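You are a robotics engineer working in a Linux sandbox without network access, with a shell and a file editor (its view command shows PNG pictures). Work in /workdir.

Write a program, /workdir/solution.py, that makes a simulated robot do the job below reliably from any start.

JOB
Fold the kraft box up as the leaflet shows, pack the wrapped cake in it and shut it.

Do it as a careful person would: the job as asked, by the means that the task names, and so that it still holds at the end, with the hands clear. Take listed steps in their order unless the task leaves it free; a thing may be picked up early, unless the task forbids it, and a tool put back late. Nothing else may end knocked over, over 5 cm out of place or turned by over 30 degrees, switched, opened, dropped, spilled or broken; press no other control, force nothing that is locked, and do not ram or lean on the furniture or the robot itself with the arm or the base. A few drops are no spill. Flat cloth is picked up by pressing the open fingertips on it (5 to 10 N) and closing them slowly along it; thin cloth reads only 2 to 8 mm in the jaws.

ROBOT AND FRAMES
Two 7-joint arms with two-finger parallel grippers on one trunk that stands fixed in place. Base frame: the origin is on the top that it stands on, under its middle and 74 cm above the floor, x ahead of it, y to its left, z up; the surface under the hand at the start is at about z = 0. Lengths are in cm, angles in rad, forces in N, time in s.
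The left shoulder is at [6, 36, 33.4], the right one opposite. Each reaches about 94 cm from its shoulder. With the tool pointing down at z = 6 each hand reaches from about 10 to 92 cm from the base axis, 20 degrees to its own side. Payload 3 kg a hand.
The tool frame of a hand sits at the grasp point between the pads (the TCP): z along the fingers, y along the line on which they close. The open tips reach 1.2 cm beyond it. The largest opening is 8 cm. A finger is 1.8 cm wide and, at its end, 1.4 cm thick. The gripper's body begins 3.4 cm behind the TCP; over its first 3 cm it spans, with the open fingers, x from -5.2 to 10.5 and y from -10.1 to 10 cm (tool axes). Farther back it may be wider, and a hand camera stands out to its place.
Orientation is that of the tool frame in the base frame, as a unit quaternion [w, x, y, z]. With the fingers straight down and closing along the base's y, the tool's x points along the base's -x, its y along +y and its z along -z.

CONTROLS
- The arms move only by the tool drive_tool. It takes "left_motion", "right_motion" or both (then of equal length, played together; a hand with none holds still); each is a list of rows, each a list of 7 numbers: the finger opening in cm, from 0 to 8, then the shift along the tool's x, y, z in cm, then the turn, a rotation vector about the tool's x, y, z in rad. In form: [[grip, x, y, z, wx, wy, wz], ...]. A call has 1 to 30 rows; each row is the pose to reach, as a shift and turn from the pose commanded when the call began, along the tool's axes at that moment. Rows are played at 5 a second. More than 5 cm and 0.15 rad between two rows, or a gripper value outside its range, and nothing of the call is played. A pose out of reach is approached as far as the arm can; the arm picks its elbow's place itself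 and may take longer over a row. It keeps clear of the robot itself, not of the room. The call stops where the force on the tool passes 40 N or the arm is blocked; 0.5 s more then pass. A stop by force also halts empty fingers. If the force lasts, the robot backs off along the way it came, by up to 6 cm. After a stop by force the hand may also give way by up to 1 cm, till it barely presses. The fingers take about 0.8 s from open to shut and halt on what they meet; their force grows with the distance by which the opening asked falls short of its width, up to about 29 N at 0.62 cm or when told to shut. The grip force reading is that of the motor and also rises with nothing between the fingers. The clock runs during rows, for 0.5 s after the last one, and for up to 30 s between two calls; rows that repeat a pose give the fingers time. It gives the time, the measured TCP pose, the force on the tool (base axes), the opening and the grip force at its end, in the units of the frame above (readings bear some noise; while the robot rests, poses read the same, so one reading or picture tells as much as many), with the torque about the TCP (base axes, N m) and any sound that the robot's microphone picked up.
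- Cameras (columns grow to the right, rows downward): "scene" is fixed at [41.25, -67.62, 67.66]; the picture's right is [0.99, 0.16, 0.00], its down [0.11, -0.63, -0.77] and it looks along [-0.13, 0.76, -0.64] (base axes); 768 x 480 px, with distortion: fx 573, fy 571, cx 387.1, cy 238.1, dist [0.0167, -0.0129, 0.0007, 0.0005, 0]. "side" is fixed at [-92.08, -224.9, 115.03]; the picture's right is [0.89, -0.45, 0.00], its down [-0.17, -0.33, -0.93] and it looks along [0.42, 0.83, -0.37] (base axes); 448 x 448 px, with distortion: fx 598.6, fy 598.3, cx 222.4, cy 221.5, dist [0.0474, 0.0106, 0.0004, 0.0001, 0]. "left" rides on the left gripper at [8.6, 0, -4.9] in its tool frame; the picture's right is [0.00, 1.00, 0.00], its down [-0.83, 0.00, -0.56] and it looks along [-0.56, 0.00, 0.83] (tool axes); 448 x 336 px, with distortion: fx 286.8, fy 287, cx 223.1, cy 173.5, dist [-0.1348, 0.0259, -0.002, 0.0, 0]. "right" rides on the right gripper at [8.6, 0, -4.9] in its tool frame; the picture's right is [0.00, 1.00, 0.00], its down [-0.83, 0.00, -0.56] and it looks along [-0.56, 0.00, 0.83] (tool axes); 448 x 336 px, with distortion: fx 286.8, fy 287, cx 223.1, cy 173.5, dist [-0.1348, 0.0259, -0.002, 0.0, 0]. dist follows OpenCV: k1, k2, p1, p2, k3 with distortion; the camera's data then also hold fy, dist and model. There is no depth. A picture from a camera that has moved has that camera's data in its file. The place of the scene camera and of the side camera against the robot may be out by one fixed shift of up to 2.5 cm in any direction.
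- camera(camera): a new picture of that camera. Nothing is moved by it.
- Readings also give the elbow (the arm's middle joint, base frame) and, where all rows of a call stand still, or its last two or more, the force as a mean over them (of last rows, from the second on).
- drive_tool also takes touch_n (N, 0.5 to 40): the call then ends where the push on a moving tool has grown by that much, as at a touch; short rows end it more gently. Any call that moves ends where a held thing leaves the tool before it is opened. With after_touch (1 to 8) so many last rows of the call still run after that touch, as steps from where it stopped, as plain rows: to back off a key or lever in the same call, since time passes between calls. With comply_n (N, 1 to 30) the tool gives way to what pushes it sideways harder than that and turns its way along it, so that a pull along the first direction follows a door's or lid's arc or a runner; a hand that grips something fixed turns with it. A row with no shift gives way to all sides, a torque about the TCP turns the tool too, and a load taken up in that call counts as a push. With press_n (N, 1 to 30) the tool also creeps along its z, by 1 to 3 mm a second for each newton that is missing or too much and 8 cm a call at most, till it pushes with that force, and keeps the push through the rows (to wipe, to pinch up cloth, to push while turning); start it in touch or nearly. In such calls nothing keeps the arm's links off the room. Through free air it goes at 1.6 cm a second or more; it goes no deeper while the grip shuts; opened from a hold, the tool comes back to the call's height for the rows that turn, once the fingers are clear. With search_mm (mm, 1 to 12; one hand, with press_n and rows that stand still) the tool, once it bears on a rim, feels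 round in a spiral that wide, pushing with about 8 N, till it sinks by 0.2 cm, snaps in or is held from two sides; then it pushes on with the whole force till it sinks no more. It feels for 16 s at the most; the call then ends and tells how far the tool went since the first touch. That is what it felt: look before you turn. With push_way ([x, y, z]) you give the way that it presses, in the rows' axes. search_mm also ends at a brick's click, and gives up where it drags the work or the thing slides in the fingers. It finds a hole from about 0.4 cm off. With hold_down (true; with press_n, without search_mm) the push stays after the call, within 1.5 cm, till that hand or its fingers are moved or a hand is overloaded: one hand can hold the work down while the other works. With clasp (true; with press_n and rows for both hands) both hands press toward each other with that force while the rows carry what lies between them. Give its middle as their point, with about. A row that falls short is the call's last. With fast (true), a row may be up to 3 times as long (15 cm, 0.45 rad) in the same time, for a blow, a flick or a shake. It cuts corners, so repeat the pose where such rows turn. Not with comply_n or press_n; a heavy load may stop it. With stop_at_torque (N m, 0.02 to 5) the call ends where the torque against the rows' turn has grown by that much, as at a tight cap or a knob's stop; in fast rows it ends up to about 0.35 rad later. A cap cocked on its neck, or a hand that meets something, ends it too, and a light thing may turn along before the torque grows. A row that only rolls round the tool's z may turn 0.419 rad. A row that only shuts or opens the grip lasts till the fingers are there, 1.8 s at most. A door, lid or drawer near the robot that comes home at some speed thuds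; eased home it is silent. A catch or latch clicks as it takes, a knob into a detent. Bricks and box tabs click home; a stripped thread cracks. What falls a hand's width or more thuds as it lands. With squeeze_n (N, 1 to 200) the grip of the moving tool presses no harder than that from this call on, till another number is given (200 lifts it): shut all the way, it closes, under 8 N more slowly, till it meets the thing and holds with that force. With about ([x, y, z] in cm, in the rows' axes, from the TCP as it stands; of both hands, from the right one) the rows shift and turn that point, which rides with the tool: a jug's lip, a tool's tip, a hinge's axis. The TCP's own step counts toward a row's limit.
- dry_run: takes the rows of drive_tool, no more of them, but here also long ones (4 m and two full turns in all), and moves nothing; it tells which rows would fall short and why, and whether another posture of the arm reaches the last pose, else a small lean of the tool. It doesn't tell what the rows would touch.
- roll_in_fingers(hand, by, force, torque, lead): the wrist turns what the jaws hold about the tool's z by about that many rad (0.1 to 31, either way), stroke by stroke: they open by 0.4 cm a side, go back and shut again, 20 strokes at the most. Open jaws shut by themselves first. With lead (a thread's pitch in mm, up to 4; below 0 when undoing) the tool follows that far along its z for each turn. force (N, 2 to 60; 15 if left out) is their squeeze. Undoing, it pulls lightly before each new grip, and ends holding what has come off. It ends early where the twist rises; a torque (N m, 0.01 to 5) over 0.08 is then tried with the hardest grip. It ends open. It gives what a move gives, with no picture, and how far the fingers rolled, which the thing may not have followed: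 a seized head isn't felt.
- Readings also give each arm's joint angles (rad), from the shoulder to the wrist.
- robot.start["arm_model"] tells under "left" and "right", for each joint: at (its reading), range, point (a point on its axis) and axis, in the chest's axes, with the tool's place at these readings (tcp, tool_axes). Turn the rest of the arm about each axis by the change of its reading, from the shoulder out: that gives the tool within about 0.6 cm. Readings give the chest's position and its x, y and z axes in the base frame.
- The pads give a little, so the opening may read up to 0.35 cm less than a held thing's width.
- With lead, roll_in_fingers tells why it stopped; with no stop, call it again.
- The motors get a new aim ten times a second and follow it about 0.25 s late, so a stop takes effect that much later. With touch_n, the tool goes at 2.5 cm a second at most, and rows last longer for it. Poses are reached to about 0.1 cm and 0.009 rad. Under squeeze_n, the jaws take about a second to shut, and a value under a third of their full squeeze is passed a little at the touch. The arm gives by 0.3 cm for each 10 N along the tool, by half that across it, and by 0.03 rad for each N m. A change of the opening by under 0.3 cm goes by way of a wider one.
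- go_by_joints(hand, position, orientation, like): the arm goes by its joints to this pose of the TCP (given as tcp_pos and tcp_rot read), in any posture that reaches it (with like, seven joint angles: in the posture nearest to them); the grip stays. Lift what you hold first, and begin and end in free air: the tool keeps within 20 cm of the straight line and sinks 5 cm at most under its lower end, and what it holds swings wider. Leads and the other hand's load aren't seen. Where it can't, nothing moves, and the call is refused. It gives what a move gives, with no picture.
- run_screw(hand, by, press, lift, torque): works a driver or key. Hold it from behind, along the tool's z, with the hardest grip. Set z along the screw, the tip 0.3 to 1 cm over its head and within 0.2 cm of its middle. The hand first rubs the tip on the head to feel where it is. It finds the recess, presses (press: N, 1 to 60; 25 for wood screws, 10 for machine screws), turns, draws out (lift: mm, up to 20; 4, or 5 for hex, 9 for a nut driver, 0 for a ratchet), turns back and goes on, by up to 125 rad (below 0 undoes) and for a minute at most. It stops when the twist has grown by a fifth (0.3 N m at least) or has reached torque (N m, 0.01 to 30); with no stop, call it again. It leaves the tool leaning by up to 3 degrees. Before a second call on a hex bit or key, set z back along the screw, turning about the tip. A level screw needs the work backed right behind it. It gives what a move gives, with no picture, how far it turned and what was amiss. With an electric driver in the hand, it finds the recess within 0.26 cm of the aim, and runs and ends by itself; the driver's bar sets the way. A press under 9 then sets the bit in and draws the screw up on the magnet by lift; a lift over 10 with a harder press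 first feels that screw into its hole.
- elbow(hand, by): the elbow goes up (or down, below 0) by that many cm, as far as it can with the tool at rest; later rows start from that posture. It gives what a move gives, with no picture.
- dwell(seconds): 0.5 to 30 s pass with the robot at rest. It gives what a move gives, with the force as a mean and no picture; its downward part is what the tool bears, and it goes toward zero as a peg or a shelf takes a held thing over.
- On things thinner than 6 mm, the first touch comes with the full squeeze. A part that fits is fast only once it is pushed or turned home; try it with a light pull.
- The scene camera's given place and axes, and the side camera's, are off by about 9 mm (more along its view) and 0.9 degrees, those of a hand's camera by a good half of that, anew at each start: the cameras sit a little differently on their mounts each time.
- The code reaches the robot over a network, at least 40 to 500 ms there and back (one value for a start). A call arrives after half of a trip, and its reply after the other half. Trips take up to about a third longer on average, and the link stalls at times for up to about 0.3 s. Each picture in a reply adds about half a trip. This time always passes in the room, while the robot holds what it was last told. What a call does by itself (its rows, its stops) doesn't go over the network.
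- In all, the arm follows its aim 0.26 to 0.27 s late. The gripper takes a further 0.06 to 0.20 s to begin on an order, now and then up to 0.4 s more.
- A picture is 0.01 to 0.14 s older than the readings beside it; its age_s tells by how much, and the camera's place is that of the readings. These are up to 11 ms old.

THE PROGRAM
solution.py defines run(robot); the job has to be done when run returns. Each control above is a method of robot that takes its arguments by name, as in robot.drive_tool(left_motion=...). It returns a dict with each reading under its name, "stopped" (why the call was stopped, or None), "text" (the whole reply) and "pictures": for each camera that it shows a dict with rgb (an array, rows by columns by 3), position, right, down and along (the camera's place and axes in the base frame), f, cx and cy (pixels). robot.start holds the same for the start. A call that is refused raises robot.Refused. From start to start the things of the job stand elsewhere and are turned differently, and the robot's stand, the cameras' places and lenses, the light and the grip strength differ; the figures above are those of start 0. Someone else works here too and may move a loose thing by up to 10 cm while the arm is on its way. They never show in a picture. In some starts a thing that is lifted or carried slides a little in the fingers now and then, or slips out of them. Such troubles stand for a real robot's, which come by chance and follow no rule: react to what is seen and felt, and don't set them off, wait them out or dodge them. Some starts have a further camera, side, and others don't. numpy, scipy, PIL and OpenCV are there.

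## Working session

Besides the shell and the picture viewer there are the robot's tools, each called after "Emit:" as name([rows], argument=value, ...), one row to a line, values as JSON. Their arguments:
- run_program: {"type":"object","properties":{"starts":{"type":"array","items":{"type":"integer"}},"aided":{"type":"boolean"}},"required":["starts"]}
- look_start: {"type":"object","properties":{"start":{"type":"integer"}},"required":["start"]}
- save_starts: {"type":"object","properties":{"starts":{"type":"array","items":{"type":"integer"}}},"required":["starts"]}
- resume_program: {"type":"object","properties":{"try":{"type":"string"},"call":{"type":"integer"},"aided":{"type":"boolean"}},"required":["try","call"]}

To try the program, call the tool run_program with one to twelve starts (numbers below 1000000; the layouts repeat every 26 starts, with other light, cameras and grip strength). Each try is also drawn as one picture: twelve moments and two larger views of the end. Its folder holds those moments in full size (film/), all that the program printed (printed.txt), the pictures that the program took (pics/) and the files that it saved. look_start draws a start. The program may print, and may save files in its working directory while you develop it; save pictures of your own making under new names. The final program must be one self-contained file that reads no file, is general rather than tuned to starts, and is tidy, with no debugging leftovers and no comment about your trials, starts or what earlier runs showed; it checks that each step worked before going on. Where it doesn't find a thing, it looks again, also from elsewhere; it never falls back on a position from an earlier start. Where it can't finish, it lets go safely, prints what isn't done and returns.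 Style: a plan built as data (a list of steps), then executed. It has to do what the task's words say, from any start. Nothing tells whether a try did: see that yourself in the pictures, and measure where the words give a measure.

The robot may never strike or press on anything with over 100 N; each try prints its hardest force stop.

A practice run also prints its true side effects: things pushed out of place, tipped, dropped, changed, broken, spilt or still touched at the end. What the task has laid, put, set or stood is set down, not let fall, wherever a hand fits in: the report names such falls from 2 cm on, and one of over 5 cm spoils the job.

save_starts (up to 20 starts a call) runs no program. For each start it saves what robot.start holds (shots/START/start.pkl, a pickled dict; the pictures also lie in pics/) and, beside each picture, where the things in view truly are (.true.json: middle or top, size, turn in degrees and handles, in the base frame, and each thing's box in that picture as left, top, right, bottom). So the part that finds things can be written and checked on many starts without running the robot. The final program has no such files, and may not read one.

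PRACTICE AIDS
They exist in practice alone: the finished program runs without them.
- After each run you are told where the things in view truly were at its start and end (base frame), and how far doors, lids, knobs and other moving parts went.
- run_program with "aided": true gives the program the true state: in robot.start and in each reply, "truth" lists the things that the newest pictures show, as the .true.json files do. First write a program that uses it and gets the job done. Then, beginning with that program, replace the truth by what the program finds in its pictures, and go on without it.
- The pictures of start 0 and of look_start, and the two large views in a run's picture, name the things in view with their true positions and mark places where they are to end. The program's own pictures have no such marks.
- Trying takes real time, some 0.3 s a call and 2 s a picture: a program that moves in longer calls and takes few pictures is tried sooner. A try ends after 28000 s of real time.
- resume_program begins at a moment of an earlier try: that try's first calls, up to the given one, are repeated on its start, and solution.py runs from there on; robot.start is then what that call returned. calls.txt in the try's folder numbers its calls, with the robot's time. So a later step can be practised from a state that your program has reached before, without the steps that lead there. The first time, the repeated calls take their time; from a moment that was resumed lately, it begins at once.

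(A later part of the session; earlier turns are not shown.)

```bash
cd /workdir && cat src/g_run.py | head -380
```

```text
# ---------------------------------------------------------------- doing the job

class Job:
    """The state of the work: the room, the box's place and creases, and what the hands hold."""

    def __init__(self, robot):
        self.rig, self.cameras = Rig(robot), {hand: Camera() for hand in SIDE}
        self.room, self.state = Room(), {}
        self.place = self.anchor = None  # where the box was seen, and where the hand that holds it takes it to be
        self.cake = None  # where the cake was seen
        self.held = self.carrying = None  # (hand, grasp) on the box, and (hand, grip) on the cake
        self.slip = 0  # how far the held flap has slid out of the fingers
        self.attempt, self.mishaps, self.shunned = None, (), []  # what is being tried, how it may end, what has failed
        self.random = np.random.default_rng(0)

    def world(self, way, place=None):
        return *posed(self.place if place is None else place, *way[:2]), way[2]

    def bound(self, state):
        """The creases that the hand on the box sets."""
        return while_held(state, self.held[1][0]) if self.held and self.held[1] not in PRESSES else {}

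    def angles(self, changes=()):
        state = {**self.state, **dict(changes)}
        return {**state, **self.bound(state)}

    def card(self, *changes):
        """Points on the card as it is, and as it may be."""
        points = card_points(self.state, *map(self.angles, [{}, *changes]))
        return NO_CARD if self.place is None else cKDTree(placed(self.place, points))

    def arms(self):
        return {hand: self.rig.spheres(hand) for hand in SIDE}

    def free_hands(self):
        return [hand for hand in SIDE if hand != (self.held or self.carrying or [None])[0]]

    def check_grip(self, hand, what, least=0.08):
        if self.rig.measured(hand)[2] < least:
            raise Failed(f'{what} is not between the fingers')

    # ---- free moves

    def gaps(self, hand, card, q):
        """For rows of joint angles: an arm's distance to the robot, the things, the card, the table and the other arm,
        and how far the cake is from being tipped."""
        (p, R, S), radii = forward(hand, q), RADII.copy()
        if loaded := bool(self.carrying) and self.carrying[0] == hand:
            ends, radii[:2] = [(4.5 * s, 0, CAKE_GRIP - 2.5) for s in BOTH], 3.2
        else:
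            ends, radii[:2] = [(0, s * (self.rig.aim[hand][2] / 2 + 0.7), -0.6) for s in BOTH], 1.9
        S[:, :2] = p[:, None] + np.array(ends) @ np.swapaxes(R, 1, 2)
        kinds = body_gap(S, SIDE[hand]), self.room.things_gap(S), card.query(S)[0] - 0.5, S[..., 2]
        other, level = arm_gap(S, self.rig.spheres(OTHER[hand])) - 1, 12 - 30 * loaded * (1 + R[:, 2, 2])
        return np.stack([*((d - radii)[:, :-2].min(-1) for d in kinds), other, level], -1)

    def travel(self, hand, way):
        """Bring a free hand to a waypoint in the base frame, clear of everything; into a tight place it goes in a straight line."""
        gaps, goal = partial(self.gaps, hand, self.card()), posture(hand, *way[:2])[0]
        for n in range(4):
            tight = n % 2 or gaps(goal[None])[0, 0] < 2
            ends = np.array([self.rig.reading(hand, 'joint angles'), doorstep(hand, goal, gaps) if tight else goal])
            stops = clear_way(hand, ends, gaps, self.random, direct=n < 2)
            DEBUG.log('   travel', hand, len(stops) - 2, gaps(ends).round(1).tolist(), 'tight' * bool(tight))
            with suppress(Refused):
                for q in [q for a, b in zip(stops, stops[1:]) for q in hops(hand, a, b)]:
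                    self.rig.jump(hand, q)
                if tight or abs(self.rig.aim[hand][2] - way[2]) > 0.01:
                    self.rig.go({hand: [way]}, step=2)
                return
        raise Blocked('the robot refuses the way for an arm')

    def is_out(self, hand):
        return norm(self.rig.measured(hand)[0] - park_way(hand)[0]) > 1

    def park(self, *hands):
        """Take hands out of the way; if the second hems the first in, it goes first."""
        if len(hands) > 1:
            with suppress(Blocked):
                self.park(hands[0])
        for hand in filter(self.is_out, hands[::-1]):
            self.travel(hand, (*park_way(hand)[:2], self.rig.aim[hand][2]))

    # ---- looking

    def snap(self, hand):
        picture = self.rig.call('camera', camera=hand)['pictures'][hand]
        DEBUG.view(self, hand, picture)
        fingers = [finger_spheres(*self.rig.measured(h)) for h in SIDE]
        return View(self.cameras[hand], picture, np.concatenate([blockers(self.arms(), hand), *fingers]), self.room.edges)

    def look(self, hands, points, distances=(28, 36), earlier=()):
        """Take a picture from where a hand sees most of the points, from a new side and without a long way."""
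        arms, card, options = self.room.parked if len(hands) > 1 else self.arms(), self.card(), []
        p, R = map(np.array, zip(*viewpoints(points.mean(0), distances)))
        for hand in hands:
            room, S, q = self.room.arm_room(hand, p, R)
            beside = arm_gap(S, arms[OTHER[hand]], RADII + SWAY) - 4 * bool(self.held)
            room = np.minimum.reduce([room, beside, (card.query(S)[0] - RADII).min(-1) - 1])
            way = norm(q - self.rig.reading(hand, 'joint angles'), axis=1) - 2 * self.is_out(hand)
            for i in np.flatnonzero(room > 2):
                seen = in_sight(p[i], R[i], points, blockers({**arms, hand: S[i]}, hand)).mean()
                novel = min([norm(rotvec(view.axes.T @ R[i] @ LENS)) for view in earlier], default=0)
                far = norm(p[i] - points.mean(0))
                options.append((seen - 0.03 * way[i] - 0.004 * far + 0.25 * min(novel, 1.6) - 0.5 * (p[i, 0] < 6), hand, i))
        for _, hand, i in sorted(options, reverse=True)[:12:4]:
            with suppress(Blocked):
                if OTHER[hand] in hands and self.is_out(OTHER[hand]):
                    self.park(OTHER[hand], hand)
                self.travel(hand, (p[i], R[i], 8))
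                return self.snap(hand)
        if max(distances) < 70:
            return self.look(hands, points, [distance + 14 for distance in distances], earlier)
        raise Blocked('there is no free place to look from')

    def leave_start(self):
        """Lift the hands over anything that may stand on the table, and draw them in."""
        S = np.concatenate(list(self.arms().values()))[:, :2]
        self.room = Room(np.minimum(self.room.low, S.min(0) - 6), np.maximum(self.room.high, S.max(0) + 6))
        self.rig.go({hand: [(vec(*p[:2], max(p[2], 32)), R, 8)] for hand, (p, R, _) in self.rig.aim.items()})
        self.park(*sorted(SIDE, key=lambda hand: norm(self.rig.aim[hand][0] - park_way(hand)[0])))
        self.room = Room()

    def survey(self):
        """Look over the whole table, and find the blank, the things and the walls."""
        self.leave_start()
        patch = np.array([(x, y, 0) for x in range(-20, 21, 8) for y in range(-20, 21, 8)])
        strip = np.array([(x, y, 0) for x in range(0, 25, 2) for y in range(-64, 65, 2)])
        seen = {}
        for _ in range(3):
            DEBUG.tag = 'survey'
            for hand, s in SIDE.items():
                for centre in ((50, 14 * s, 6), (14, 62 * s, 0), (18, 14 * s, 0), (-22, 14 * s, 6)):
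                    with suppress(Failed):
                        seen[centre] = self.look([hand], patch + centre, (34, 42, 52, 65), [seen[centre]] if centre in seen else [])
                self.park(hand)
                self.cameras[hand].learn_table([view for view in seen.values() if view.camera is self.cameras[hand]], strip)
            views = list(seen.values())
            place, sure = search(views, card_pattern({}), vec(12, 0, 0), (24, 36, np.pi), (3, 3, rad(12)))
            blank = placed(place, card_pattern({})[0])
            if sure > 0.45 and (room := map_room(views, blank)):
                self.room, self.place = room, place
                self.calibrate()
                self.room = map_room(views, blank) or room
                self.cake = self.room.things['cake'][0]
                DEBUG.room(self)
                return
        raise Failed('the blank, the tray and the leaflet were not all found')

    def calibrate(self):
        """Look at the blank from three sides with each hand, to learn how the cameras sit."""
        DEBUG.tag = 'calib'
        for _ in range(3):
            views = []
            for hand in SIDE:
                for n, distances in enumerate(((34, 42), (28, 36), (22, 28))):
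                    views.append(self.look([hand], placed(self.place, card_points({})), distances, views[len(views) - n:]))
                self.park(hand)
            place = search(views[3:], card_pattern({}), self.place, (14, 14, 0.7), (2, 2, rad(8)))[0]
            self.place, agreement = calibrate(views, list(self.cameras.values()), place)
            DEBUG.judge(self, 'calib', dict(agreement=agreement))
            if agreement > 0.8:
                return
        raise Failed('the blank was not seen clearly')

    def find_box(self, outcomes=({},), hands=None, trust=0.04):
        """Look at the box until its model fits, and give that of the outcomes which it shows; the first is expected."""
        def nearest(found):
            return np.argmin([sum(abs(a - angles.get(name, 0)) for name, a in found['angles'].items()) for angles in rivals])

        DEBUG.tag = 'find'
        rivals = [self.angles(outcome) for outcome in outcomes]
        points, views = placed(self.place, card_points(*rivals)), []
        for distances, lead in (((28, 36, 48), 0.1), ((28, 36, 48), 0.06), ((42, 52), 0), ((45, 55, 65), 0)):
            views = [*views[-1:], self.look(hands or self.free_hands(), points, distances, views)]
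            fits = [fit_box(views, self.place, angles) for angles in rivals]
            if max(found['agreement'] for found in fits) < 0.8:
                fits += [fit_box(views, search(views, card_pattern(angles), self.place, (14, 14, 0.7), (2, 2, rad(8)))[0], angles)
                         for angles in rivals]
            for found in fits[::len(rivals)]:
                found['score'] += trust
            best = max(fits, key=lambda found: found['score'])
            DEBUG.fits(self, fits, best)
            clear = all(found['score'] <= best['score'] - lead for found in fits if nearest(found) != nearest(best))
            if clear and best['agreement'] > 0.65 and best['spread'] < 0.6:
                outcome = outcomes[nearest(best)]
                bend, best = self.bent_ear(views, best, outcome)
                if not bend or len(views) > 1:
                    self.state.update({**outcome, **bend})
                    self.adopt(best)
                    return outcome
        raise Failed('the box was not seen clearly')

    def bent_ear(self, views, found, outcome):
        """The bend that the pictures show, if an ear that is yet to be turned is far from where it was, and the best fit."""
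        state = {**self.state, **outcome}
        bends = [{ear: angle} for ear in EARS for angle in (-45, -5)
                 if state.get('back', 0) > 30 and 25 < abs(state.get(ear, 0) - angle) and state.get(ear, 0) < 65]
        if bends:
            same, *bent = [fit_box(views, found['place'], self.angles({**outcome, **bend})) for bend in [{}, *bends]]
            other, bend = max(zip(bent, bends), key=lambda pair: pair[0]['agreement'])
            if min(other[key] - same[key] for key in ('agreement', 'score')) > 0.04:
                DEBUG.log('    BENT', len(views), bend, '%.2f %.2f' % (other['agreement'] - same['agreement'], other['score'] - same['score']))
                return bend, other
        return {}, found

    def adopt(self, found):
        """Take over the place of a fit, and the angles of the free flaps that are yet to be grasped."""
        self.place = found['place']
        for name, angle in self.state.items():
            if name in ('front', 'back', 'lid', 'tuck') and name not in self.bound(self.state):
                self.state[name] = round(found['angles'][name])
            elif name[0] in ('front ear', 'back ear') and angle < 65:
                self.state[name] = min(round(found['angles'][name]), 64)
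        DEBUG.judge(self, DEBUG.tag, found)

    def approach(self, hand, way):
        """Bring a hand to a waypoint in the box frame, and make sure that the box is still where it was seen."""
        self.travel(hand, self.world(way))
        DEBUG.tag = 'glance'
        before, state, views = self.place, dict(self.state), [self.snap(hand)]
        found = fit_box(views, self.place, self.angles(), (0.5, 0.5, 0.02))
        DEBUG.fits(self, [found], found)
        if sure := found['agreement'] > 0.7 and not self.bent_ear(views, found, {})[0]:
            self.adopt(found)
        else:
            self.find_box(hands=[hand])
        if apart(self.place, before) > 2 or any(abs(self.state.get(ear, 0) - state.get(ear, 0)) > 25 for ear in EARS):
            raise Failed('the box is not as it was seen')
        if not sure:
            self.travel(hand, self.world(way))

    def in_box(self, place):
        return block_gap(place * [1, 1, 0], self.place, 2 * vec(HALF_U, HALF_V, 1)) < 0

    def floor(self, place):
        """The height of what the cake would stand on at a place."""
        return CARD if self.in_box(place) else TRAY_FLOOR * (block_gap(place * [1, 1, 0], *self.room.things['tray']) < 0)

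    def note_cake(self, place):
        self.cake, self.room = place, self.room.without_cake()
        if not self.in_box(place):
            self.room.things['cake'] = place, CAKE + self.floor(place) * UP

    def spot_cake(self, view, near):
        """Note where a picture shows the tray, and the cake near a place; tells whether it shows the cake."""
        tray = find_tray([view], self.room.things['tray'][0], (15, 15), 0.6)
        if tray is not None:
            self.room.things['tray'] = tray, TRAY
        guesses = near, self.room.things['tray'][0], search([view], CAKE_PATTERN, near, (24, 24, np.pi / 2), (1.5, 1.5, rad(15)))[0]
        agreement, place = max((fit_cake([view], guess, self.floor(guess)) for guess in guesses), key=lambda found: found[0])
        DEBUG.cake(place, agreement)
        if agreement > 0.55 and not self.state.get('cake'):
            self.note_cake(place)
        return agreement > 0.55

    def find_cake(self):
        """Look for the cake where it was last, in the box, on the way between and on its tray."""
        DEBUG.tag = 'cake'
        places = self.cake, self.place + np.pi / 2 * UP, (self.cake + self.place) / 2, self.room.things['tray'][0]
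        for distances, place in product(((26, 34, 45), (36, 45), (55, 65)), places):
            with suppress(Blocked):
                if self.spot_cake(self.look(self.free_hands(), placed(place, ring(8, 11, 3)), distances), place):
                    return
        raise Failed('the cake was not found')

    def tray_moved(self, places):
        """Look at the tray if a shift of it could get in the way of work at the places."""
        DEBUG.tag = 'tray'
        before = self.room.things['tray'][0]
        if block_gap(placed(places, card_points(self.state)), before, TRAY).min() < 18:
            with suppress(Blocked):
                self.spot_cake(self.look(self.free_hands(), placed(before, ring(12, 15, 0)), (36, 50, 65)), before)
        return norm((self.room.things['tray'][0] - before)[:2]) > 2

    # ---- holding and sliding the box

    def press(self, hand, way, force, stay=True):
        self.rig.go({hand: [shifted(way, 0.7 * UP)]})
        self.rig.resync(hand)
        self.rig.play({hand: [shifted(way, -0.4 * UP)]}, step=0.2, touch_n=4)
        self.bear(hand, force, stay, 1)

    def bear(self, hand, force, stay=True, rows=8):
        down = (self.rig.aim[hand][1].T @ -UP).tolist()
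        self.rig.play({hand: [self.rig.aim[hand]] * rows}, press_n=force, push_way=down, hold_down=stay)
        self.rig.resync(hand)

    def take(self, hand, grasp):
        """Press on the flat blank, or pinch a flap: softly at first, then set it upright and squeeze."""
        self.attempt = hand, grasp
        wide = 0 if grasp in PRESSES else 3 if grasp[0] == 'front' and 'cake' in self.state else 5
        first = press_way(*grasp) if grasp in PRESSES else pinch_path(self.state, grasp)[0]
        self.approach(hand, backed(first, 7, wide))
        if grasp in PRESSES:
            self.held, self.anchor = (hand, grasp), self.place
            return self.press(hand, self.world(first), 7, stay=False)
        first, *path = map(self.world, pinch_path(self.state, grasp))
        self.rig.go({hand: [shifted(first, 0, wide)]}, touch_n=12)
        self.rig.go({hand: [first]}, squeeze_n=4)
        DEBUG.state(self, 'take1', hand)
        self.check_grip(hand, 'the flap')
        self.held, self.anchor = (hand, grasp), self.place
        self.rig.go({hand: path}, step=1)
        self.rig.settle(hand, path[-1])
        self.rig.go({hand: path[-1:]}, squeeze_n=200)
        DEBUG.state(self, 'take3', hand)
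        self.check_grip(hand, 'the flap')

    def release(self):
        """Lean a pinched flap back to where it rests, and draw the hand off."""
        if self.held:
            (hand, grasp), self.held = self.held, None
            if grasp not in PRESSES:
                path = [self.world(way, self.anchor) for way in pinch_path(self.state, grasp)[:0:-1]]
                self.rig.go({hand: path + [shifted(path[-1], 0, 2 if 'cake' in self.state else 4)] * 3}, squeeze_n=200)
            self.rig.go({hand: [backed(self.rig.aim[hand], 7)]})

    def slide(self, hand, grasp, places):
        """Take the box if it is not held like that yet, and lead it through the places."""
        if self.held and self.held != (hand, grasp):
            self.release()
            self.find_box()
            if apart(self.place, places[0]) > 4:
                return False
        if not self.held or len(places) > 1:
            self.park(OTHER[hand])
        if not self.held:
            self.take(hand, grasp)
        way = grasp_way(self.state, grasp)
        if grasp in PRESSES and len(places) > 1:
            way = shifted(way, (self.rig.aim[hand][0][2] - way[0][2]) * UP)
            path = [self.world(way, self.anchor + 1.15 * (place - places[0])) for place in places[1:]]
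            self.place = places[-1]
            self.rig.go({hand: path}, step=0.8, press_n=7, push_way=(path[0][1].T @ -UP).tolist())
            self.rig.resync(hand)
            self.release()
            return False
        for k in range(1, len(places), 8):
            part = places[k - 1:k + 8]
            if 'cake' in self.state:  # more slowly, or the cake slides about
                part = ndimage.zoom(part, (3, 1), order=1, mode='nearest')
            self.rig.go({hand: [self.world(way, place) for place in part[1:]]})
            self.check_grip(hand, 'the flap')
            self.place = self.anchor = part[-1]
            self.rig.mend_posture(hand)
        DEBUG.state(self, 'slid')
        return True

    def arrange(self, build, choices, favoured=SIDE):
        """Slide the box to where a variant of a fold can be done, and take the hold that it needs."""
        for n in range(9):
            routes = Routes(self.room, self.place, self.state, self.held, self.shunned)
            job, worker, legs, spare = choose(routes, variants(build, self.state, *choices), 1 + n * n / 2, favoured)
            DEBUG.log('==', worker, job['choice'], 'spare %.1f' % spare, [(g, (p[-1] * [1, 1, 57.3]).round()) for g, p in legs])
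            if n == 0 and self.tray_moved(np.concatenate([self.place[None], *(places for _, places in legs)])):
                continue
            hold = (OTHER[worker], job['grasp']) if job['grasp'] else None
            legs = [(grasp, places) for grasp, places in legs if len(places) > 1]
            if legs or self.held != hold:
                arrived = all(self.slide(*grasp, places) for grasp, places in legs)
                if arrived and hold:
                    self.slide(*hold, self.place[None])
                else:
                    self.release()
                self.find_box()
            job = next(iter(variants(build, self.state, *zip(job['choice']))), None)
            here = self.place[None]
            if job and self.held == hold:
                room = self.room.fold_room(here, self.room.card_room(here, card_points(*job['states'])), job, worker, self.state)
                room = np.minimum(room, self.room.rehearse(here, job, worker, self.state))
                DEBUG.log('   room here %.1f' % room[0])
                if room[0] > max(SCANT, min(spare, 1.6) - 0.6 - 0.2 * n):
                    if hold:
                        self.rig.mend_posture(hold[0])
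                    else:
                        self.park(*SIDE)
                    return job, worker
```

```bash
cd /workdir && cat src/g_run.py | tail -n +381; cat src/x_dev.py; cat q78.py; cat mkf.py; cat mk2.py; cat t_a.py
```

```text
        raise Failed('the box could not be brought to a place with room')

    # ---- the cake

    def cake_way(self, grip, place, opening):
        return shifted(self.world(cake_grip(*grip), place), self.floor(place) * UP, opening)

    def pick_cake(self, spare, hand, grip):
        DEBUG.log('pick %.1f' % spare, hand, grip, headroom(self.card(), self.cake[None]))
        if spare < SCANT or not self.in_box(self.cake) and headroom(self.card(), self.cake[None]) < 0:
            raise Failed('there is no room to pick the cake up')
        wide, lift = (6.8, 9) if self.in_box(self.cake) else (8, 4)
        self.park(OTHER[hand])
        self.travel(hand, backed(self.cake_way(grip, self.cake, wide), 7))
        DEBUG.tag = 'cake glance'
        agreement, place = fit_cake([self.snap(hand)], self.cake, self.floor(self.cake))
        DEBUG.cake(place, agreement)
        if agreement < 0.25 or apart(place, self.cake) > 2:
            raise Failed('the cake is not where it was seen')
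        way = self.cake_way(grip, place, 0)
        self.rig.go({hand: [shifted(backed(way, 4), 0, wide), shifted(way, 0, wide)]}, step=2, touch_n=12)
        self.rig.go({hand: [way]}, squeeze_n=14)
        DEBUG.state(self, 'cake', hand)
        self.check_grip(hand, 'the cake', 4)
        if grip[3]:
            place = place + rad(grip[3]) * UP
            turned, grip = self.cake_way(grip, place, 0), (*grip[:3], 0)
            way = self.cake_way(grip, place, 0)
            self.rig.go({hand: [turned]}, step=1)
            self.rig.go({hand: [shifted(turned, 0, wide)] * 4 + [shifted(way, 0, wide)]}, step=1)
            self.rig.go({hand: [way]})
            DEBUG.state(self, 'square', hand)
            self.check_grip(hand, 'the cake', 4)
        self.cake, self.carrying, self.room = place, (hand, grip), self.room.without_cake()
        self.rig.go({hand: [backed(way, lift)]}, step=1)
        self.check_grip(hand, 'the cake', 4)

    def set_down(self, hand, way):
        """Lower the cake till it stands, at about the height of a waypoint, and open the fingers."""
        self.check_grip(hand, 'the cake', 4)
        above = self.rig.aim[hand]
        self.rig.play({hand: [backed(way, 2, 0)]}, step=0.5, touch_n=5)
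        if self.rig.measured(hand)[0][2] > way[0][2] + 2.5:
            self.rig.go({hand: [above]})
            raise Failed('something is in the way of the cake')
        self.rig.play({hand: [backed(way, -0.9, 0)]}, step=0.25, touch_n=4)
        self.rig.resync(hand)
        self.rig.go({hand: [shifted(self.rig.aim[hand], 0.05 * UP, way[2])]}, squeeze_n=200)
        self.carrying = None

    def put_cake(self, place):
        hand, grip = self.carrying
        wide, lift = (6.8, 9.5) if self.in_box(place) else (8, 4)
        self.travel(hand, backed(self.cake_way(grip, place, 0), lift))
        self.set_down(hand, self.cake_way(grip, place, wide))
        self.note_cake(place)
        self.rig.go({hand: [backed(self.rig.aim[hand], 7)]})

    def shift_cake(self, taker):
        """Move the cake, by a slanted grip, to where a hand can take it upright: if may be, the one that is ready to pack it."""
        room, card = self.room.without_cake(), self.card()
        grips = [best_grip(room, card, self.cake, [hand], True) for hand in (taker, OTHER[taker])]
        for spare, hand, grip in sorted(grips, key=lambda found: -min(found[0], 1)):
            if spare > SCANT and (place := resting_place(room, card, self.cake, hand, grip, taker)) is not None:
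                DEBUG.log('shift cake', hand, grip, place * [1, 1, 57.3])
                self.pick_cake(spare, hand, grip)
                self.put_cake(place)
                return self.find_cake()
        raise Failed('there is no free place to take a new grip on the cake')

    def judge_cake(self):
        """Note whether the cake is in the box, and whether it leaves room for the flaps there."""
        u, v, _ = ((placed(self.cake, ring(*CAKE[:2] / 2, 0)) - self.place * [1, 1, 0]) @ yawed(self.place[2])).T
        self.state.pop('cake', None)
        if self.in_box(self.cake):
            self.state['cake'] = int(abs(u).max() < 7.2 and abs(v).max() < 5.3)
        DEBUG.log('    lies %.1f %.1f' % (abs(u).max(), abs(v).max()))
        return self.state.get('cake')

    def check_cake(self, hand):
        """Make sure that the packed cake has not slid aside."""
        self.state['cake'] = 0
        self.note_cake(self.place + np.pi / 2 * UP)
        DEBUG.tag = 'cake'
        with suppress(Blocked):
            self.spot_cake(self.look([hand], placed(self.cake, ring(3, 6, 5)), (26, 34, 45)), self.cake)
        if not self.judge_cake():
            raise Failed('the cake has slid in the box')

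    def pack(self, build, choices):
        """Bring the box and the cake into the reach of one hand, put the cake in, and see how it lies."""
        def best(hands, card, slanted=False):
            return best_grip(self.room.without_cake(), card, self.cake, hands, slanted)

        if not self.held:
            self.find_cake()
            if self.judge_cake():
                return
        takers = [hand for hand in SIDE if best([hand], NO_CARD)[0] > 1] or [best(SIDE, NO_CARD, True)[1]]
        job, hand = self.arrange(build, choices, takers)
        self.find_cake()
        if best([hand], self.card())[0] < 1 and not self.in_box(self.cake):
            self.shift_cake(hand)
            if best([hand], self.card())[0] < 1 < best([OTHER[hand]], NO_CARD)[0]:
                return
        self.pick_cake(*best([hand], self.card()))
        self.execute(job, hand)
        self.find_box()
        self.note_cake(self.place + np.pi / 2 * UP)
        self.find_cake()
        self.judge_cake()

    # ---- folds

    def crease(self, build, choices):
        """Make one fold, and see that it has taken."""
        job, worker = self.arrange(build, choices)
        if self.held and self.state.get('back', 0) > 30 and all(self.state.get(('outer', s), 0) < 80 for s in BOTH):
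            along = yawed(self.anchor[2]) @ EV
            self.anchor = self.anchor + along * ((self.place - self.anchor) @ along)
        if build is shut_lid and self.state['back'] + self.state['lid'] < 45:
            self.check_cake(worker)
        self.execute(job, worker)
        self.confirm(job)

    def confirm(self, job):
        if self.held:
            self.check_grip(self.held[0], 'the flap')
        outcomes = [job['after'], {}, *(mishap for mishap in job['mishaps'] if mishap != job['after'])]
        if self.find_box(outcomes, trust=job['trust']) != job['after']:
            raise Failed('the fold has not taken')
        self.mishaps = ()

    def execute(self, job, worker, first=0):
        self.attempt, self.slip = (worker, job['choice']), 0
        hands = {'work': worker, 'hold': OTHER[worker]}
        for k, (kind, paths, options) in list(enumerate(job['moves']))[first:]:
            DEBUG.mark(self, (job['choice'], worker, k))
            if kind == 'enter':
                (role, (way,)), = paths.items()
                self.approach(hands[role], way)
            else:
                if 'work' in paths:
                    self.mishaps = job['mishaps']
                places = {'work': self.place, 'hold': self.anchor if self.held else self.place}
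                self.act(kind, {hands[role]: [backed(self.world(way, places[role]), self.slip * (role == 'hold')) for way in path]
                                for role, path in paths.items()}, **options)
            DEBUG.state(self, kind, hands[next(iter(paths), 'work')])

    def act(self, kind, paths, seconds=0, force=0, step=4.0):
        hand, path = next(iter(paths.items()), (None, None))
        if kind == 'travel':
            self.travel(hand, path[0])
        elif kind == 'go':
            self.rig.go(paths, step=step)
        elif kind == 'feel':
            self.rig.go(paths, step=step, touch_n=force)
        elif kind == 'check':
            self.check_grip(hand, 'the ear')
        elif kind == 'settle':
            for way in path:
                self.rig.settle(hand, way)
        elif kind == 'catch':
            self.catch(hand, path[0], force)
        elif kind == 'draw':
            self.draw(hand, path)
        elif kind == 'press':
            self.press(hand, path[0], force)
        elif kind == 'bear':
            self.bear(hand, force, False)
        elif kind == 'lift':
            self.rig.go({hand: [shifted(self.rig.aim[hand], 2.5 * UP)] * 2})
            self.rig.resync(hand)
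        elif kind == 'pinch':
            self.rig.go({hand: [shifted(path[0], 0, self.rig.aim[hand][2])]}, step=1)
            self.rig.go(paths, squeeze_n=force)
            self.check_grip(hand, 'the ear')
        elif kind == 'touch':
            self.rig.play(paths, step=0.25, touch_n=force)
        elif kind == 'set down':
            self.set_down(hand, path[0])
        elif kind == 'click':
            self.click(hand, path[0])
        elif kind == 'wait':
            self.rig.call('dwell', seconds=seconds)

    def catch(self, hand, way, force):
        """Feel along the table for the card's edge and push on it; the waypoint is where that should end."""
        ahead, push = unit((way[0] - self.rig.aim[hand][0]) * [1, 1, 0]), 0
        while push < force - 1.5:
            if push < 2.5:
                self.rig.resync(hand)
                goal = shifted(way, ((self.rig.aim[hand][0] - way[0]) @ ahead + 0.3) * ahead)
            else:
                goal = shifted(goal, (force - push) / 20 * ahead)
            if (goal[0] - way[0]) @ ahead > 0.8 or self.rig.reading(hand, 'contact_force')[2] > 6:
                raise Failed("the card's edge was not felt")
            self.rig.go({hand: [goal] * 4})
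            push = -self.rig.reading(hand, 'contact_force') @ ahead
            DEBUG.log('     catch %.2f z %.2f push %.1f fz %.1f' % ((self.rig.measured(hand)[0] - way[0]) @ ahead, self.rig.measured(hand)[0][2], push, self.rig.reading(hand, 'contact_force')[2]))
        self.place = self.place + goal[0] - way[0]

    def draw(self, hand, path):
        """Lift the lid by its flap; if the card goes slack, the flap has slid in the fingers, so draw them further back."""
        self.rig.go({hand: path + path[-1:] * 3}, step=2.5)
        out = unit(path[-1][0] - placed(self.place, HALF_V * EV[None])[0])
        DEBUG.log('     tension %.1f' % -(self.rig.reading(hand, 'contact_force') @ out))
        while self.rig.reading(hand, 'contact_force') @ out > 0.2 and self.slip < 2:
            self.check_grip(hand, 'the flap')
            self.rig.go({hand: [backed(self.rig.aim[hand], 0.5)] * 3})
            self.slip += 0.5
            DEBUG.log('     slack, now %.1f' % -(self.rig.reading(hand, 'contact_force') @ out))

    def click(self, hand, way):
        """Squeeze a side wall together, ease the grip, and push the wall down with the palm till both tabs click.

        The ears under the wall give way only if the back wall can right itself, so the other hand yields to the lid."""
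        other = OTHER[hand]
        for opening in (0.7, 0.66, 0.74, 0.68):
            self.rig.go({hand: [way] * 4}, squeeze_n=200)
            DEBUG.state(self, 'squeezed', hand)
            self.check_grip(hand, 'the side wall', 0.4)
            self.rig.go({hand: [shifted(way, 0, opening)] * 7})
            self.rig.play({hand: [shifted(way, -1.5 * UP, opening)]}, step=0.15, touch_n=14)
            DEBUG.state(self, 'pushed', hand)
            if self.rig.clicks < 2:
                self.bear(hand, 22, False)
                DEBUG.state(self, 'borne', hand)
            for _ in range(3):
                pull = self.rig.reading(other, 'contact_force') * [1, 1, 0]
                DEBUG.log('     pull', (yawed(self.place[2]).T @ pull).round(1), 'grip', self.rig.reading(hand, 'grip_force'))
                if self.rig.clicks < 2 and norm(pull) > 1.5:
                    self.rig.go({other: [shifted(self.rig.aim[other], 0.25 * unit(pull))] * 4})
                    DEBUG.state(self, 'yielded', hand)
            self.rig.go({hand: [shifted(self.rig.aim[hand], 1.0 * UP)] * 2})
            self.rig.resync(hand)
            if self.rig.clicks >= 2:
                self.rig.clicks = 0
                return
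        raise Failed('the tabs did not click')

    def withdraw(self, hand):
        """Loosen the fingers and draw a hand off the card: backward, and upward where that is not enough."""
        card = self.card(*self.mishaps)
        for lift in (0, 6, 0, 6):
            self.rig.resync(hand)
            way = shifted(self.rig.measured(hand), 0.5 * UP)
            if way[0][2] > 7.5 and card.query(way[0])[0] > 4.5:
                return
            loose = shifted(way, 0, np.clip(way[2] + 1.2, 2.5, 8))
            self.rig.play({hand: [way, loose, loose, loose, backed(shifted(loose, lift * UP), 6 - lift)]}, squeeze_n=200)

    def let_go(self):
        """Put down or let go of whatever is held, and draw the hands back."""
        if self.carrying:
            self.rig.call('dwell', seconds=1)
            p, _, opening = self.rig.measured(self.carrying[0])
            if opening > 4:
                self.put_cake(self.cake)
            else:
                self.note_cake(vec(*p[:2], 0))
            self.carrying = None
        for hand in self.free_hands():
            self.withdraw(hand)
        self.release()

    def undone(self, plan):
        """The plan from its first step that is still to be done."""
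        return list(dropwhile(lambda step: not variants(step[1], self.state, *step[2:]), plan))

    def perform(self, plan):
        """Do the first step that is due, till none is; where one fails, let go, look, and try it another way."""
        trouble = None
        for _ in range(ROUNDS):
            try:
                if trouble:
                    self.let_go()
                    self.find_box([{}, *self.mishaps])
                trouble, self.attempt, self.mishaps = None, None, ()
                if not (steps := self.undone(plan)):
                    return
                _, build, *choices = steps[0]
                DEBUG.mark(self)
                DEBUG.log('CK', DEBUG.n, build.__name__, self.state)
                DEBUG.check(build)
                (self.pack if build is lower_cake else self.crease)(build, choices)
            except Failed as failure:
                DEBUG.failed(self, failure)
                trouble = failure
                self.shunned.append(self.attempt)
        raise trouble or Failed('the folds do not stay')


ROUNDS = 34
TUCK_HOLDS = PINCHES['tuck']
PLAN = [
    ('lift the tuck flap and the front wall', lift_flap, ('tuck', 'front'), (0, 0.5, -0.5, 1, -1), BOTH, STAYS, (True, False)),
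    ('raise the front and back walls', raise_walls, TUCK_HOLDS, (-3.5, 3.5), BOTH),
    ('turn the four ears in', turn_ear, TUCK_HOLDS, ('front', 'back'), BOTH, BOTH),
    ('roll the side walls over the ears', roll_side, TUCK_HOLDS, BOTH, BOTH),
    ('pack the cake', lower_cake, BOTH),
    ("fold the lid's wings", fold_wing, TUCK_HOLDS, BOTH, BOTH),
    ('shut the lid', shut_lid, BOTH)]


def run(robot):
    job = Job(robot)
    try:
        job.survey()
        job.perform(PLAN)
    except Failed as trouble:
        print(f'Stopped, as {trouble}. Not done: {"; ".join(step[0] for step in job.undone(PLAN))}.')
    for last in (job.let_go, partial(job.park, *SIDE)):
        try:
            last()
        except Failed as trouble:
            print(f'A hand is not drawn back, as {trouble}.')


import builtins, pickle
SHORT={'front wall':'F','back wall':'B','left front ear':'lfe','right front ear':'rfe','left back ear':'lbe','right back ear':'rbe','left outer wall':'lo','left wall top':'lt','left inner wall':'li','right outer wall':'ro','right wall top':'rt','right inner wall':'ri','lid':'L','left lid wing':'lw','right lid wing':'rw','tuck flap':'T'}
class Stop(Exception): pass
class Debug:
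    def __init__(s): s.cheat=False; s.fails=0; s.patience=7; s.f=None; s.T={}; s.fresh={}; s.n=0; s.pics=True; s.M=[]; s.CK={}; s.step=0; s.Q=[]; s.V=[]; s.tag=''
    def log(s,*a):
        if s.f is None: s.f=open('log.txt','w')
        builtins.print(*a,file=s.f,flush=True)
    def reply(s,r,count=1):
        s.n+=count
        if 'left_tcp_pos' in r: s.Q=s.Q[-1:]+[{h:list(r[h+'_joint angles']) for h in SIDE}]
        tr=r.get('truth') or []
        s.fresh={x['name']:x for x in (tr['things'] if isinstance(tr,dict) else tr)}; s.T.update(s.fresh)
        for l in r.get('text','').split('\n'):
            if l and 'as much as was asked' not in l and not l.startswith(('left_','right_','chest','time_s','right joints','left joints','truth','picture','stops so','hardest press','taken')): s.log('   !!',l[:200])
    def motion(s,rig,m,o):
        if rig.last['stopped'] and 'touch' not in rig.last['stopped'] or 'out of reach' in rig.last['text']: s.log('   ??',s.gaps(s.Q[-1]))
        s.M.append((s.n,s.Q,m,o)); pickle.dump(s.M,open('motions.pkl','wb'))
    def mark(s,job,mid=None):
        d={k:v for k,v in job.__dict__.items() if k not in('rig','room','cameras')}
        s.CK[s.n]=pickle.dumps((d,{h:c.__dict__ for h,c in job.cameras.items()},job.rig.clicks,job.rig.aim,job.room.__dict__,s.step,mid)); pickle.dump(s.CK,open('ck.pkl','wb'))
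    def gaps(s,q):
        A={h:forward(h,np.array(q[h])[None])[2][0] for h in SIDE}
        d=norm(A['left'][:,None]-A['right'],axis=-1)-RADII[:,None]-RADII; i,j=np.unravel_index(d.argmin(),d.shape); out='arms %.1f %d/%d'%(d.min(),i,j)
        for h in SIDE:
            g=(body_gap(A[h],SIDE[h])-RADII)[:-2]; out+=' | %s body %.1f #%d at %s q %s'%(h[0],g.min(),g.argmin(),A[h][g.argmin()].round(),np.round(q[h],2))
        return out
    def truth_angles(s): return {NAME[SHORT[n[10:]]]:x['now'] for n,x in s.fresh.items() if n[10:] in SHORT}
    def err(s,p):
        if 'kraft box' not in s.fresh: return None
        t=true_place(s.T); return np.r_[(yawed(t[2]).T@(p-t))[:2],np.degrees(wrap(p[2]-t[2]))].round(2)
    def fits(s,job,fits,best):
        s.log('    fits',s.tag,*['%s%.2f/%.2f'%('*'*(f is best),f['score'],f['agreement']) for f in fits],'sd %.2f'%best['spread'],'err',s.err(best['place']),
              ' '.join('%s%+.0f'%(KEY[n],best['angles'][n]-a) for n,a in s.truth_angles().items() if abs(best['angles'][n]-a)>6))
    def judge(s,job,tag,found):
        if tag=='calib': s.log('    calib %.2f'%found['agreement'],s.err(job.place))
        if s.cheat and 'kraft box' in s.fresh:
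            job.place=true_place(s.T)
            for n,a in s.truth_angles().items():
                if n in job.state and (n in('front','back','lid','tuck') and not job.held or n[0] in('front ear','back ear') and job.state[n]<65): job.state[n]=round(a)
    def room(s,job):
        r=job.room; s.log('room',r.low.round(),r.high.round(),np.round(r.edges),{k:(p*[1,1,57.3]).round(1).tolist() for k,(p,_) in r.things.items()})
    def cake(s,p,q):
        t=s.fresh.get('wrapped cake'); s.log('    cake %.2f'%q,t and np.r_[p[:2]-t['centre'][:2],(np.degrees(p[2])-t['yaw']+90)%180-90].round(2))
    until=None
    def check(s,build):
        if build.__name__==s.until: s.log('REACHED'); raise Stop()
    def failed(s,job,t):
        s.log('FAILED',t); s.fails+=1
        if s.fails>s.patience: raise Stop()
    def view(s,job,hand,picture,tag=None):
        s.V.append(dict(n=s.n,step=s.step,tag=tag or s.tag,hand=hand,pic={k:(cv2.imencode('.png',v)[1] if k=='rgb' else v) for k,v in picture.items()},last={k:v for k,v in job.rig.last.items() if k.startswith(('left_','right_'))},fresh=dict(s.fresh),T=dict(s.T),place=job.place,state=dict(job.state),held=job.held,angles=job.angles(),cams={h:dict(c.__dict__) for h,c in job.cameras.items()}))
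        with open('views.pkl','ab') as f: pickle.dump(s.V.pop(),f)
    def angles(s): return ' '.join('%s=%.0f'%(SHORT[n[10:]],x['now']) for n,x in sorted(s.fresh.items()) if n[10:] in SHORT and abs(x['now'])>0.7)
    def state(s,job,tag,h=None):
        h=h or (job.held[0] if job.held else 'left'); Z=yawed(job.place[2]).T; g=job.rig; e=s.err(job.place)
        b=s.fresh.get('kraft box')
        s.log('%3d %-6s'%(s.n,tag),h[0],(Z@(g.measured(h)[0]-job.place*[1,1,0])).round(1),'F',(Z@g.reading(h,'contact_force')).round(0),'g=%.2f'%g.measured(h)[2],'|',s.angles(),('box %s t%s'%(e.round(1),b.get('tilt')) if b else ''),'t=%.0f'%g.last['time_s'],'q3',*['%.2f'%g.reading(k,'joint angles')[2] for k in SIDE],'gap %.1f'%arm_gap(*[posture(k,*g.measured(k)[:2])[2] for k in SIDE]),'real %.1f'%arm_gap(*[g.spheres(k) for k in SIDE]),'dev',*['%.1f'%norm(g.spheres(k)-posture(k,*g.measured(k)[:2])[2],axis=1).max() for k in SIDE])
    def look(s,job,h=None):
        if s.pics:
            for c in ([h] if h else ['scene']): job.rig.call('camera',camera=c)
            if not h: s.log('  ALL',' '.join('%s=%.0f'%(SHORT[n[10:]],x['now']) for n,x in sorted(s.T.items()) if n[10:] in SHORT and abs(x['now'])>0.7))
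DEBUG=Debug()
def true_place(T):
    t=T['kraft box']; c=vec(*t['centre'][:2],0); yaw=rad(t['yaw']); best=0
    for n,at in (('lid',None),('tuck flap',None),('back wall',(0,HALF_V)),('front wall',(0,-HALF_V))):
        x=T.get('kraft box '+n)
        if x and at is None and abs(x['pivot'][2]-0.1)<0.06 and n in [k[10:] for k in DEBUG.fresh]:
            d=vec(*x['pivot'])-c
            if norm(d)>best: best=norm(d); y2=np.arctan2(d[1],d[0])-np.pi/2
    if best and abs(wrap(y2-yaw))<0.02: yaw=y2
    return c+yaw*UP
NAME={'F':'front','B':'back','L':'lid','T':'tuck',**{a+b:(n,s) for a,s in (('l',-1),('r',1)) for b,n in (('fe','front ear'),('be','back ear'),('w','wing'),('o','outer'),('t','top'),('i','inner'))}}
KEY={v:k for k,v in NAME.items()}
from q77 import *
def full(pitch0,tuck,f=3.6,rs=(5.2,5.1,4.8,4.5),b=111,down=((135,4.4),(141,4.3),(146,4.2)),last=(153,107,3.6,3.9),pushes=((158,4.5,-10),(165,4.5,0),(172,4,0))):
    def way(p,*k): return ride(max(p,pitch0),*k)
    rides=[way(p,bb,f,r) for p,bb,r in zip((112,116,122,129),(min(50,tuck-5),70,90,b),rs)]
    if pitch0<100:
        sw=[shove(p,57+p/10,np.interp(p,[0,70,106],[3.4,3.6,4.6]),max(25,40-p/3)) for p in range(2,107,13) if p>pitch0-20]
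        first=shifted(sw[0],2.5*EV); rides=[ride(110,62,f,5.0)]+rides
    else: sw=[]; first=backed(rides[0],1)
    return [move('go',work=backed(first,7)),move('go',work=first),*([slowly(*sw,step=0.5)] if sw else []),slowly(*rides),pause(3),
        slowly(*(way(p,b,f,r) for p,r in down)),slowly(ride(*last)),slowly(*(push(*k) for k in pushes))]
def more(R,ok,P):
    print('      slide',np.percentile(R[-1,:,2],[5,50,95]).round(1),'bend',np.percentile(R[-3,:,1],[2,50,98]).round(),'wall gap',np.percentile(R[-2:,:,6].min(0),[2,50]).round(2),'F',np.percentile(R[:,:,3],95,axis=1).round(),'by',np.bincount(R[-1,:,7].astype(int)).argsort()[::-1][:2]); corr(P,ok)
def leans(M): return [round(np.degrees(np.arctan2(-w[1][1,2],-w[1][2,2]))) for _,p,_ in M[-5:] for w in p.get('work',[])]
if __name__=='__main__':
  P=params(200,tuck=(52,63),**WW)
  more(*report('OLD',OLD,P),P); print(leans(OLD))
  for o in ({},dict(f=3.2,rs=(5.4,5.3,5,4.7),last=(153,107,3.2,3.9)),dict(f=4,rs=(4.8,4.7,4.5,4.2),down=((135,4.1),(141,4),(146,3.9)),last=(153,107,4,3.7)),dict(pushes=((158,6,-6),(165,5.5,0),(172,4,0))),dict(pushes=((157,4,-5),(165,4,0),(172,4,0))),dict(last=(155,106,3.6,3.6),pushes=((159,4,-5),(165,4,0),(172,4,0)))):
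    M=full(1,55,**o)[1:]; R,ok=report('new',M,P); print('     ',o,leans(M)); more(R,ok,P)
import glob
s=''.join(open(f).read() for f in sorted(glob.glob('src/[a-w]_*.py')))
s=''.join(l for l in s.splitlines(True) if 'DEBUG' not in l)
compile(s,'solution.py','exec'); open('final.py','w').write(s); print(len(s.splitlines()),'lines')
import sys,glob,base64,pickle
# mk2.py main.py [run call [move index]]
s=''.join(open(f).read() for f in sorted(glob.glob('src/[a-x]_*.py')))+'\n'
a=sys.argv[2:]; ck=None
if a:
    C=pickle.load(open(glob.glob('runs/%s*/ck.pkl'%a[0].replace(':','_start'))[0],'rb')); n=int(a[1])
    if n not in C: print(sorted(C))
    print(pickle.loads(C[n])[5:]); ck=base64.b64encode(C[n]).decode(),n,int(a[2]) if a[2:] else None
import os
s+='UNTIL=%r\n'%os.environ.get('UNTIL')+'CHEAT=%r\n'%bool(os.environ.get('CHEAT'))+'CK=%r\n'%(ck,)+open(sys.argv[1]).read()
open('solution.py','w').write(s); compile(s,'solution.py','exec')
import base64,os,traceback,time
def run(robot):
    DEBUG.reply(robot.start,0); job=Job(robot); first=0; mid=None; DEBUG.cheat=CHEAT; DEBUG.until=UNTIL
    try:
        if CK:
            d,cams,clicks,job.rig.aim,room,first,mid=pickle.loads(base64.b64decode(CK[0])); DEBUG.n=CK[1]; job.__dict__.update(d); job.rig.clicks=clicks or 0
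            for h in SIDE: job.cameras[h].__dict__.update(cams[h])
            job.room.__dict__.update(room); DEBUG.state(job,'resume')
        else: job.survey()
        if mid:
            build=job.undone(PLAN)[0][1]; j=dict(build(job.state,*mid[0]),choice=mid[0]); job.execute(j,mid[1],mid[2] if CK[2] is None else CK[2])
            if build is not lower_cake: job.confirm(j)
        job.perform(PLAN)
        DEBUG.log('DONE'); job.let_go(); job.park(*SIDE)
    except (Failed,Stop) as e: DEBUG.log('GAVE UP',e)
    except Exception: DEBUG.log('CRASH',traceback.format_exc())
    DEBUG.log('  ALL',' '.join('%s=%.0f'%(SHORT[n[10:]],x['now']) for n,x in sorted(DEBUG.T.items()) if n[10:] in SHORT and abs(x['now'])>0.7),'cpu %.0f'%time.process_time(),'t %.0f'%job.rig.last['time_s'],'calls',DEBUG.n)
```

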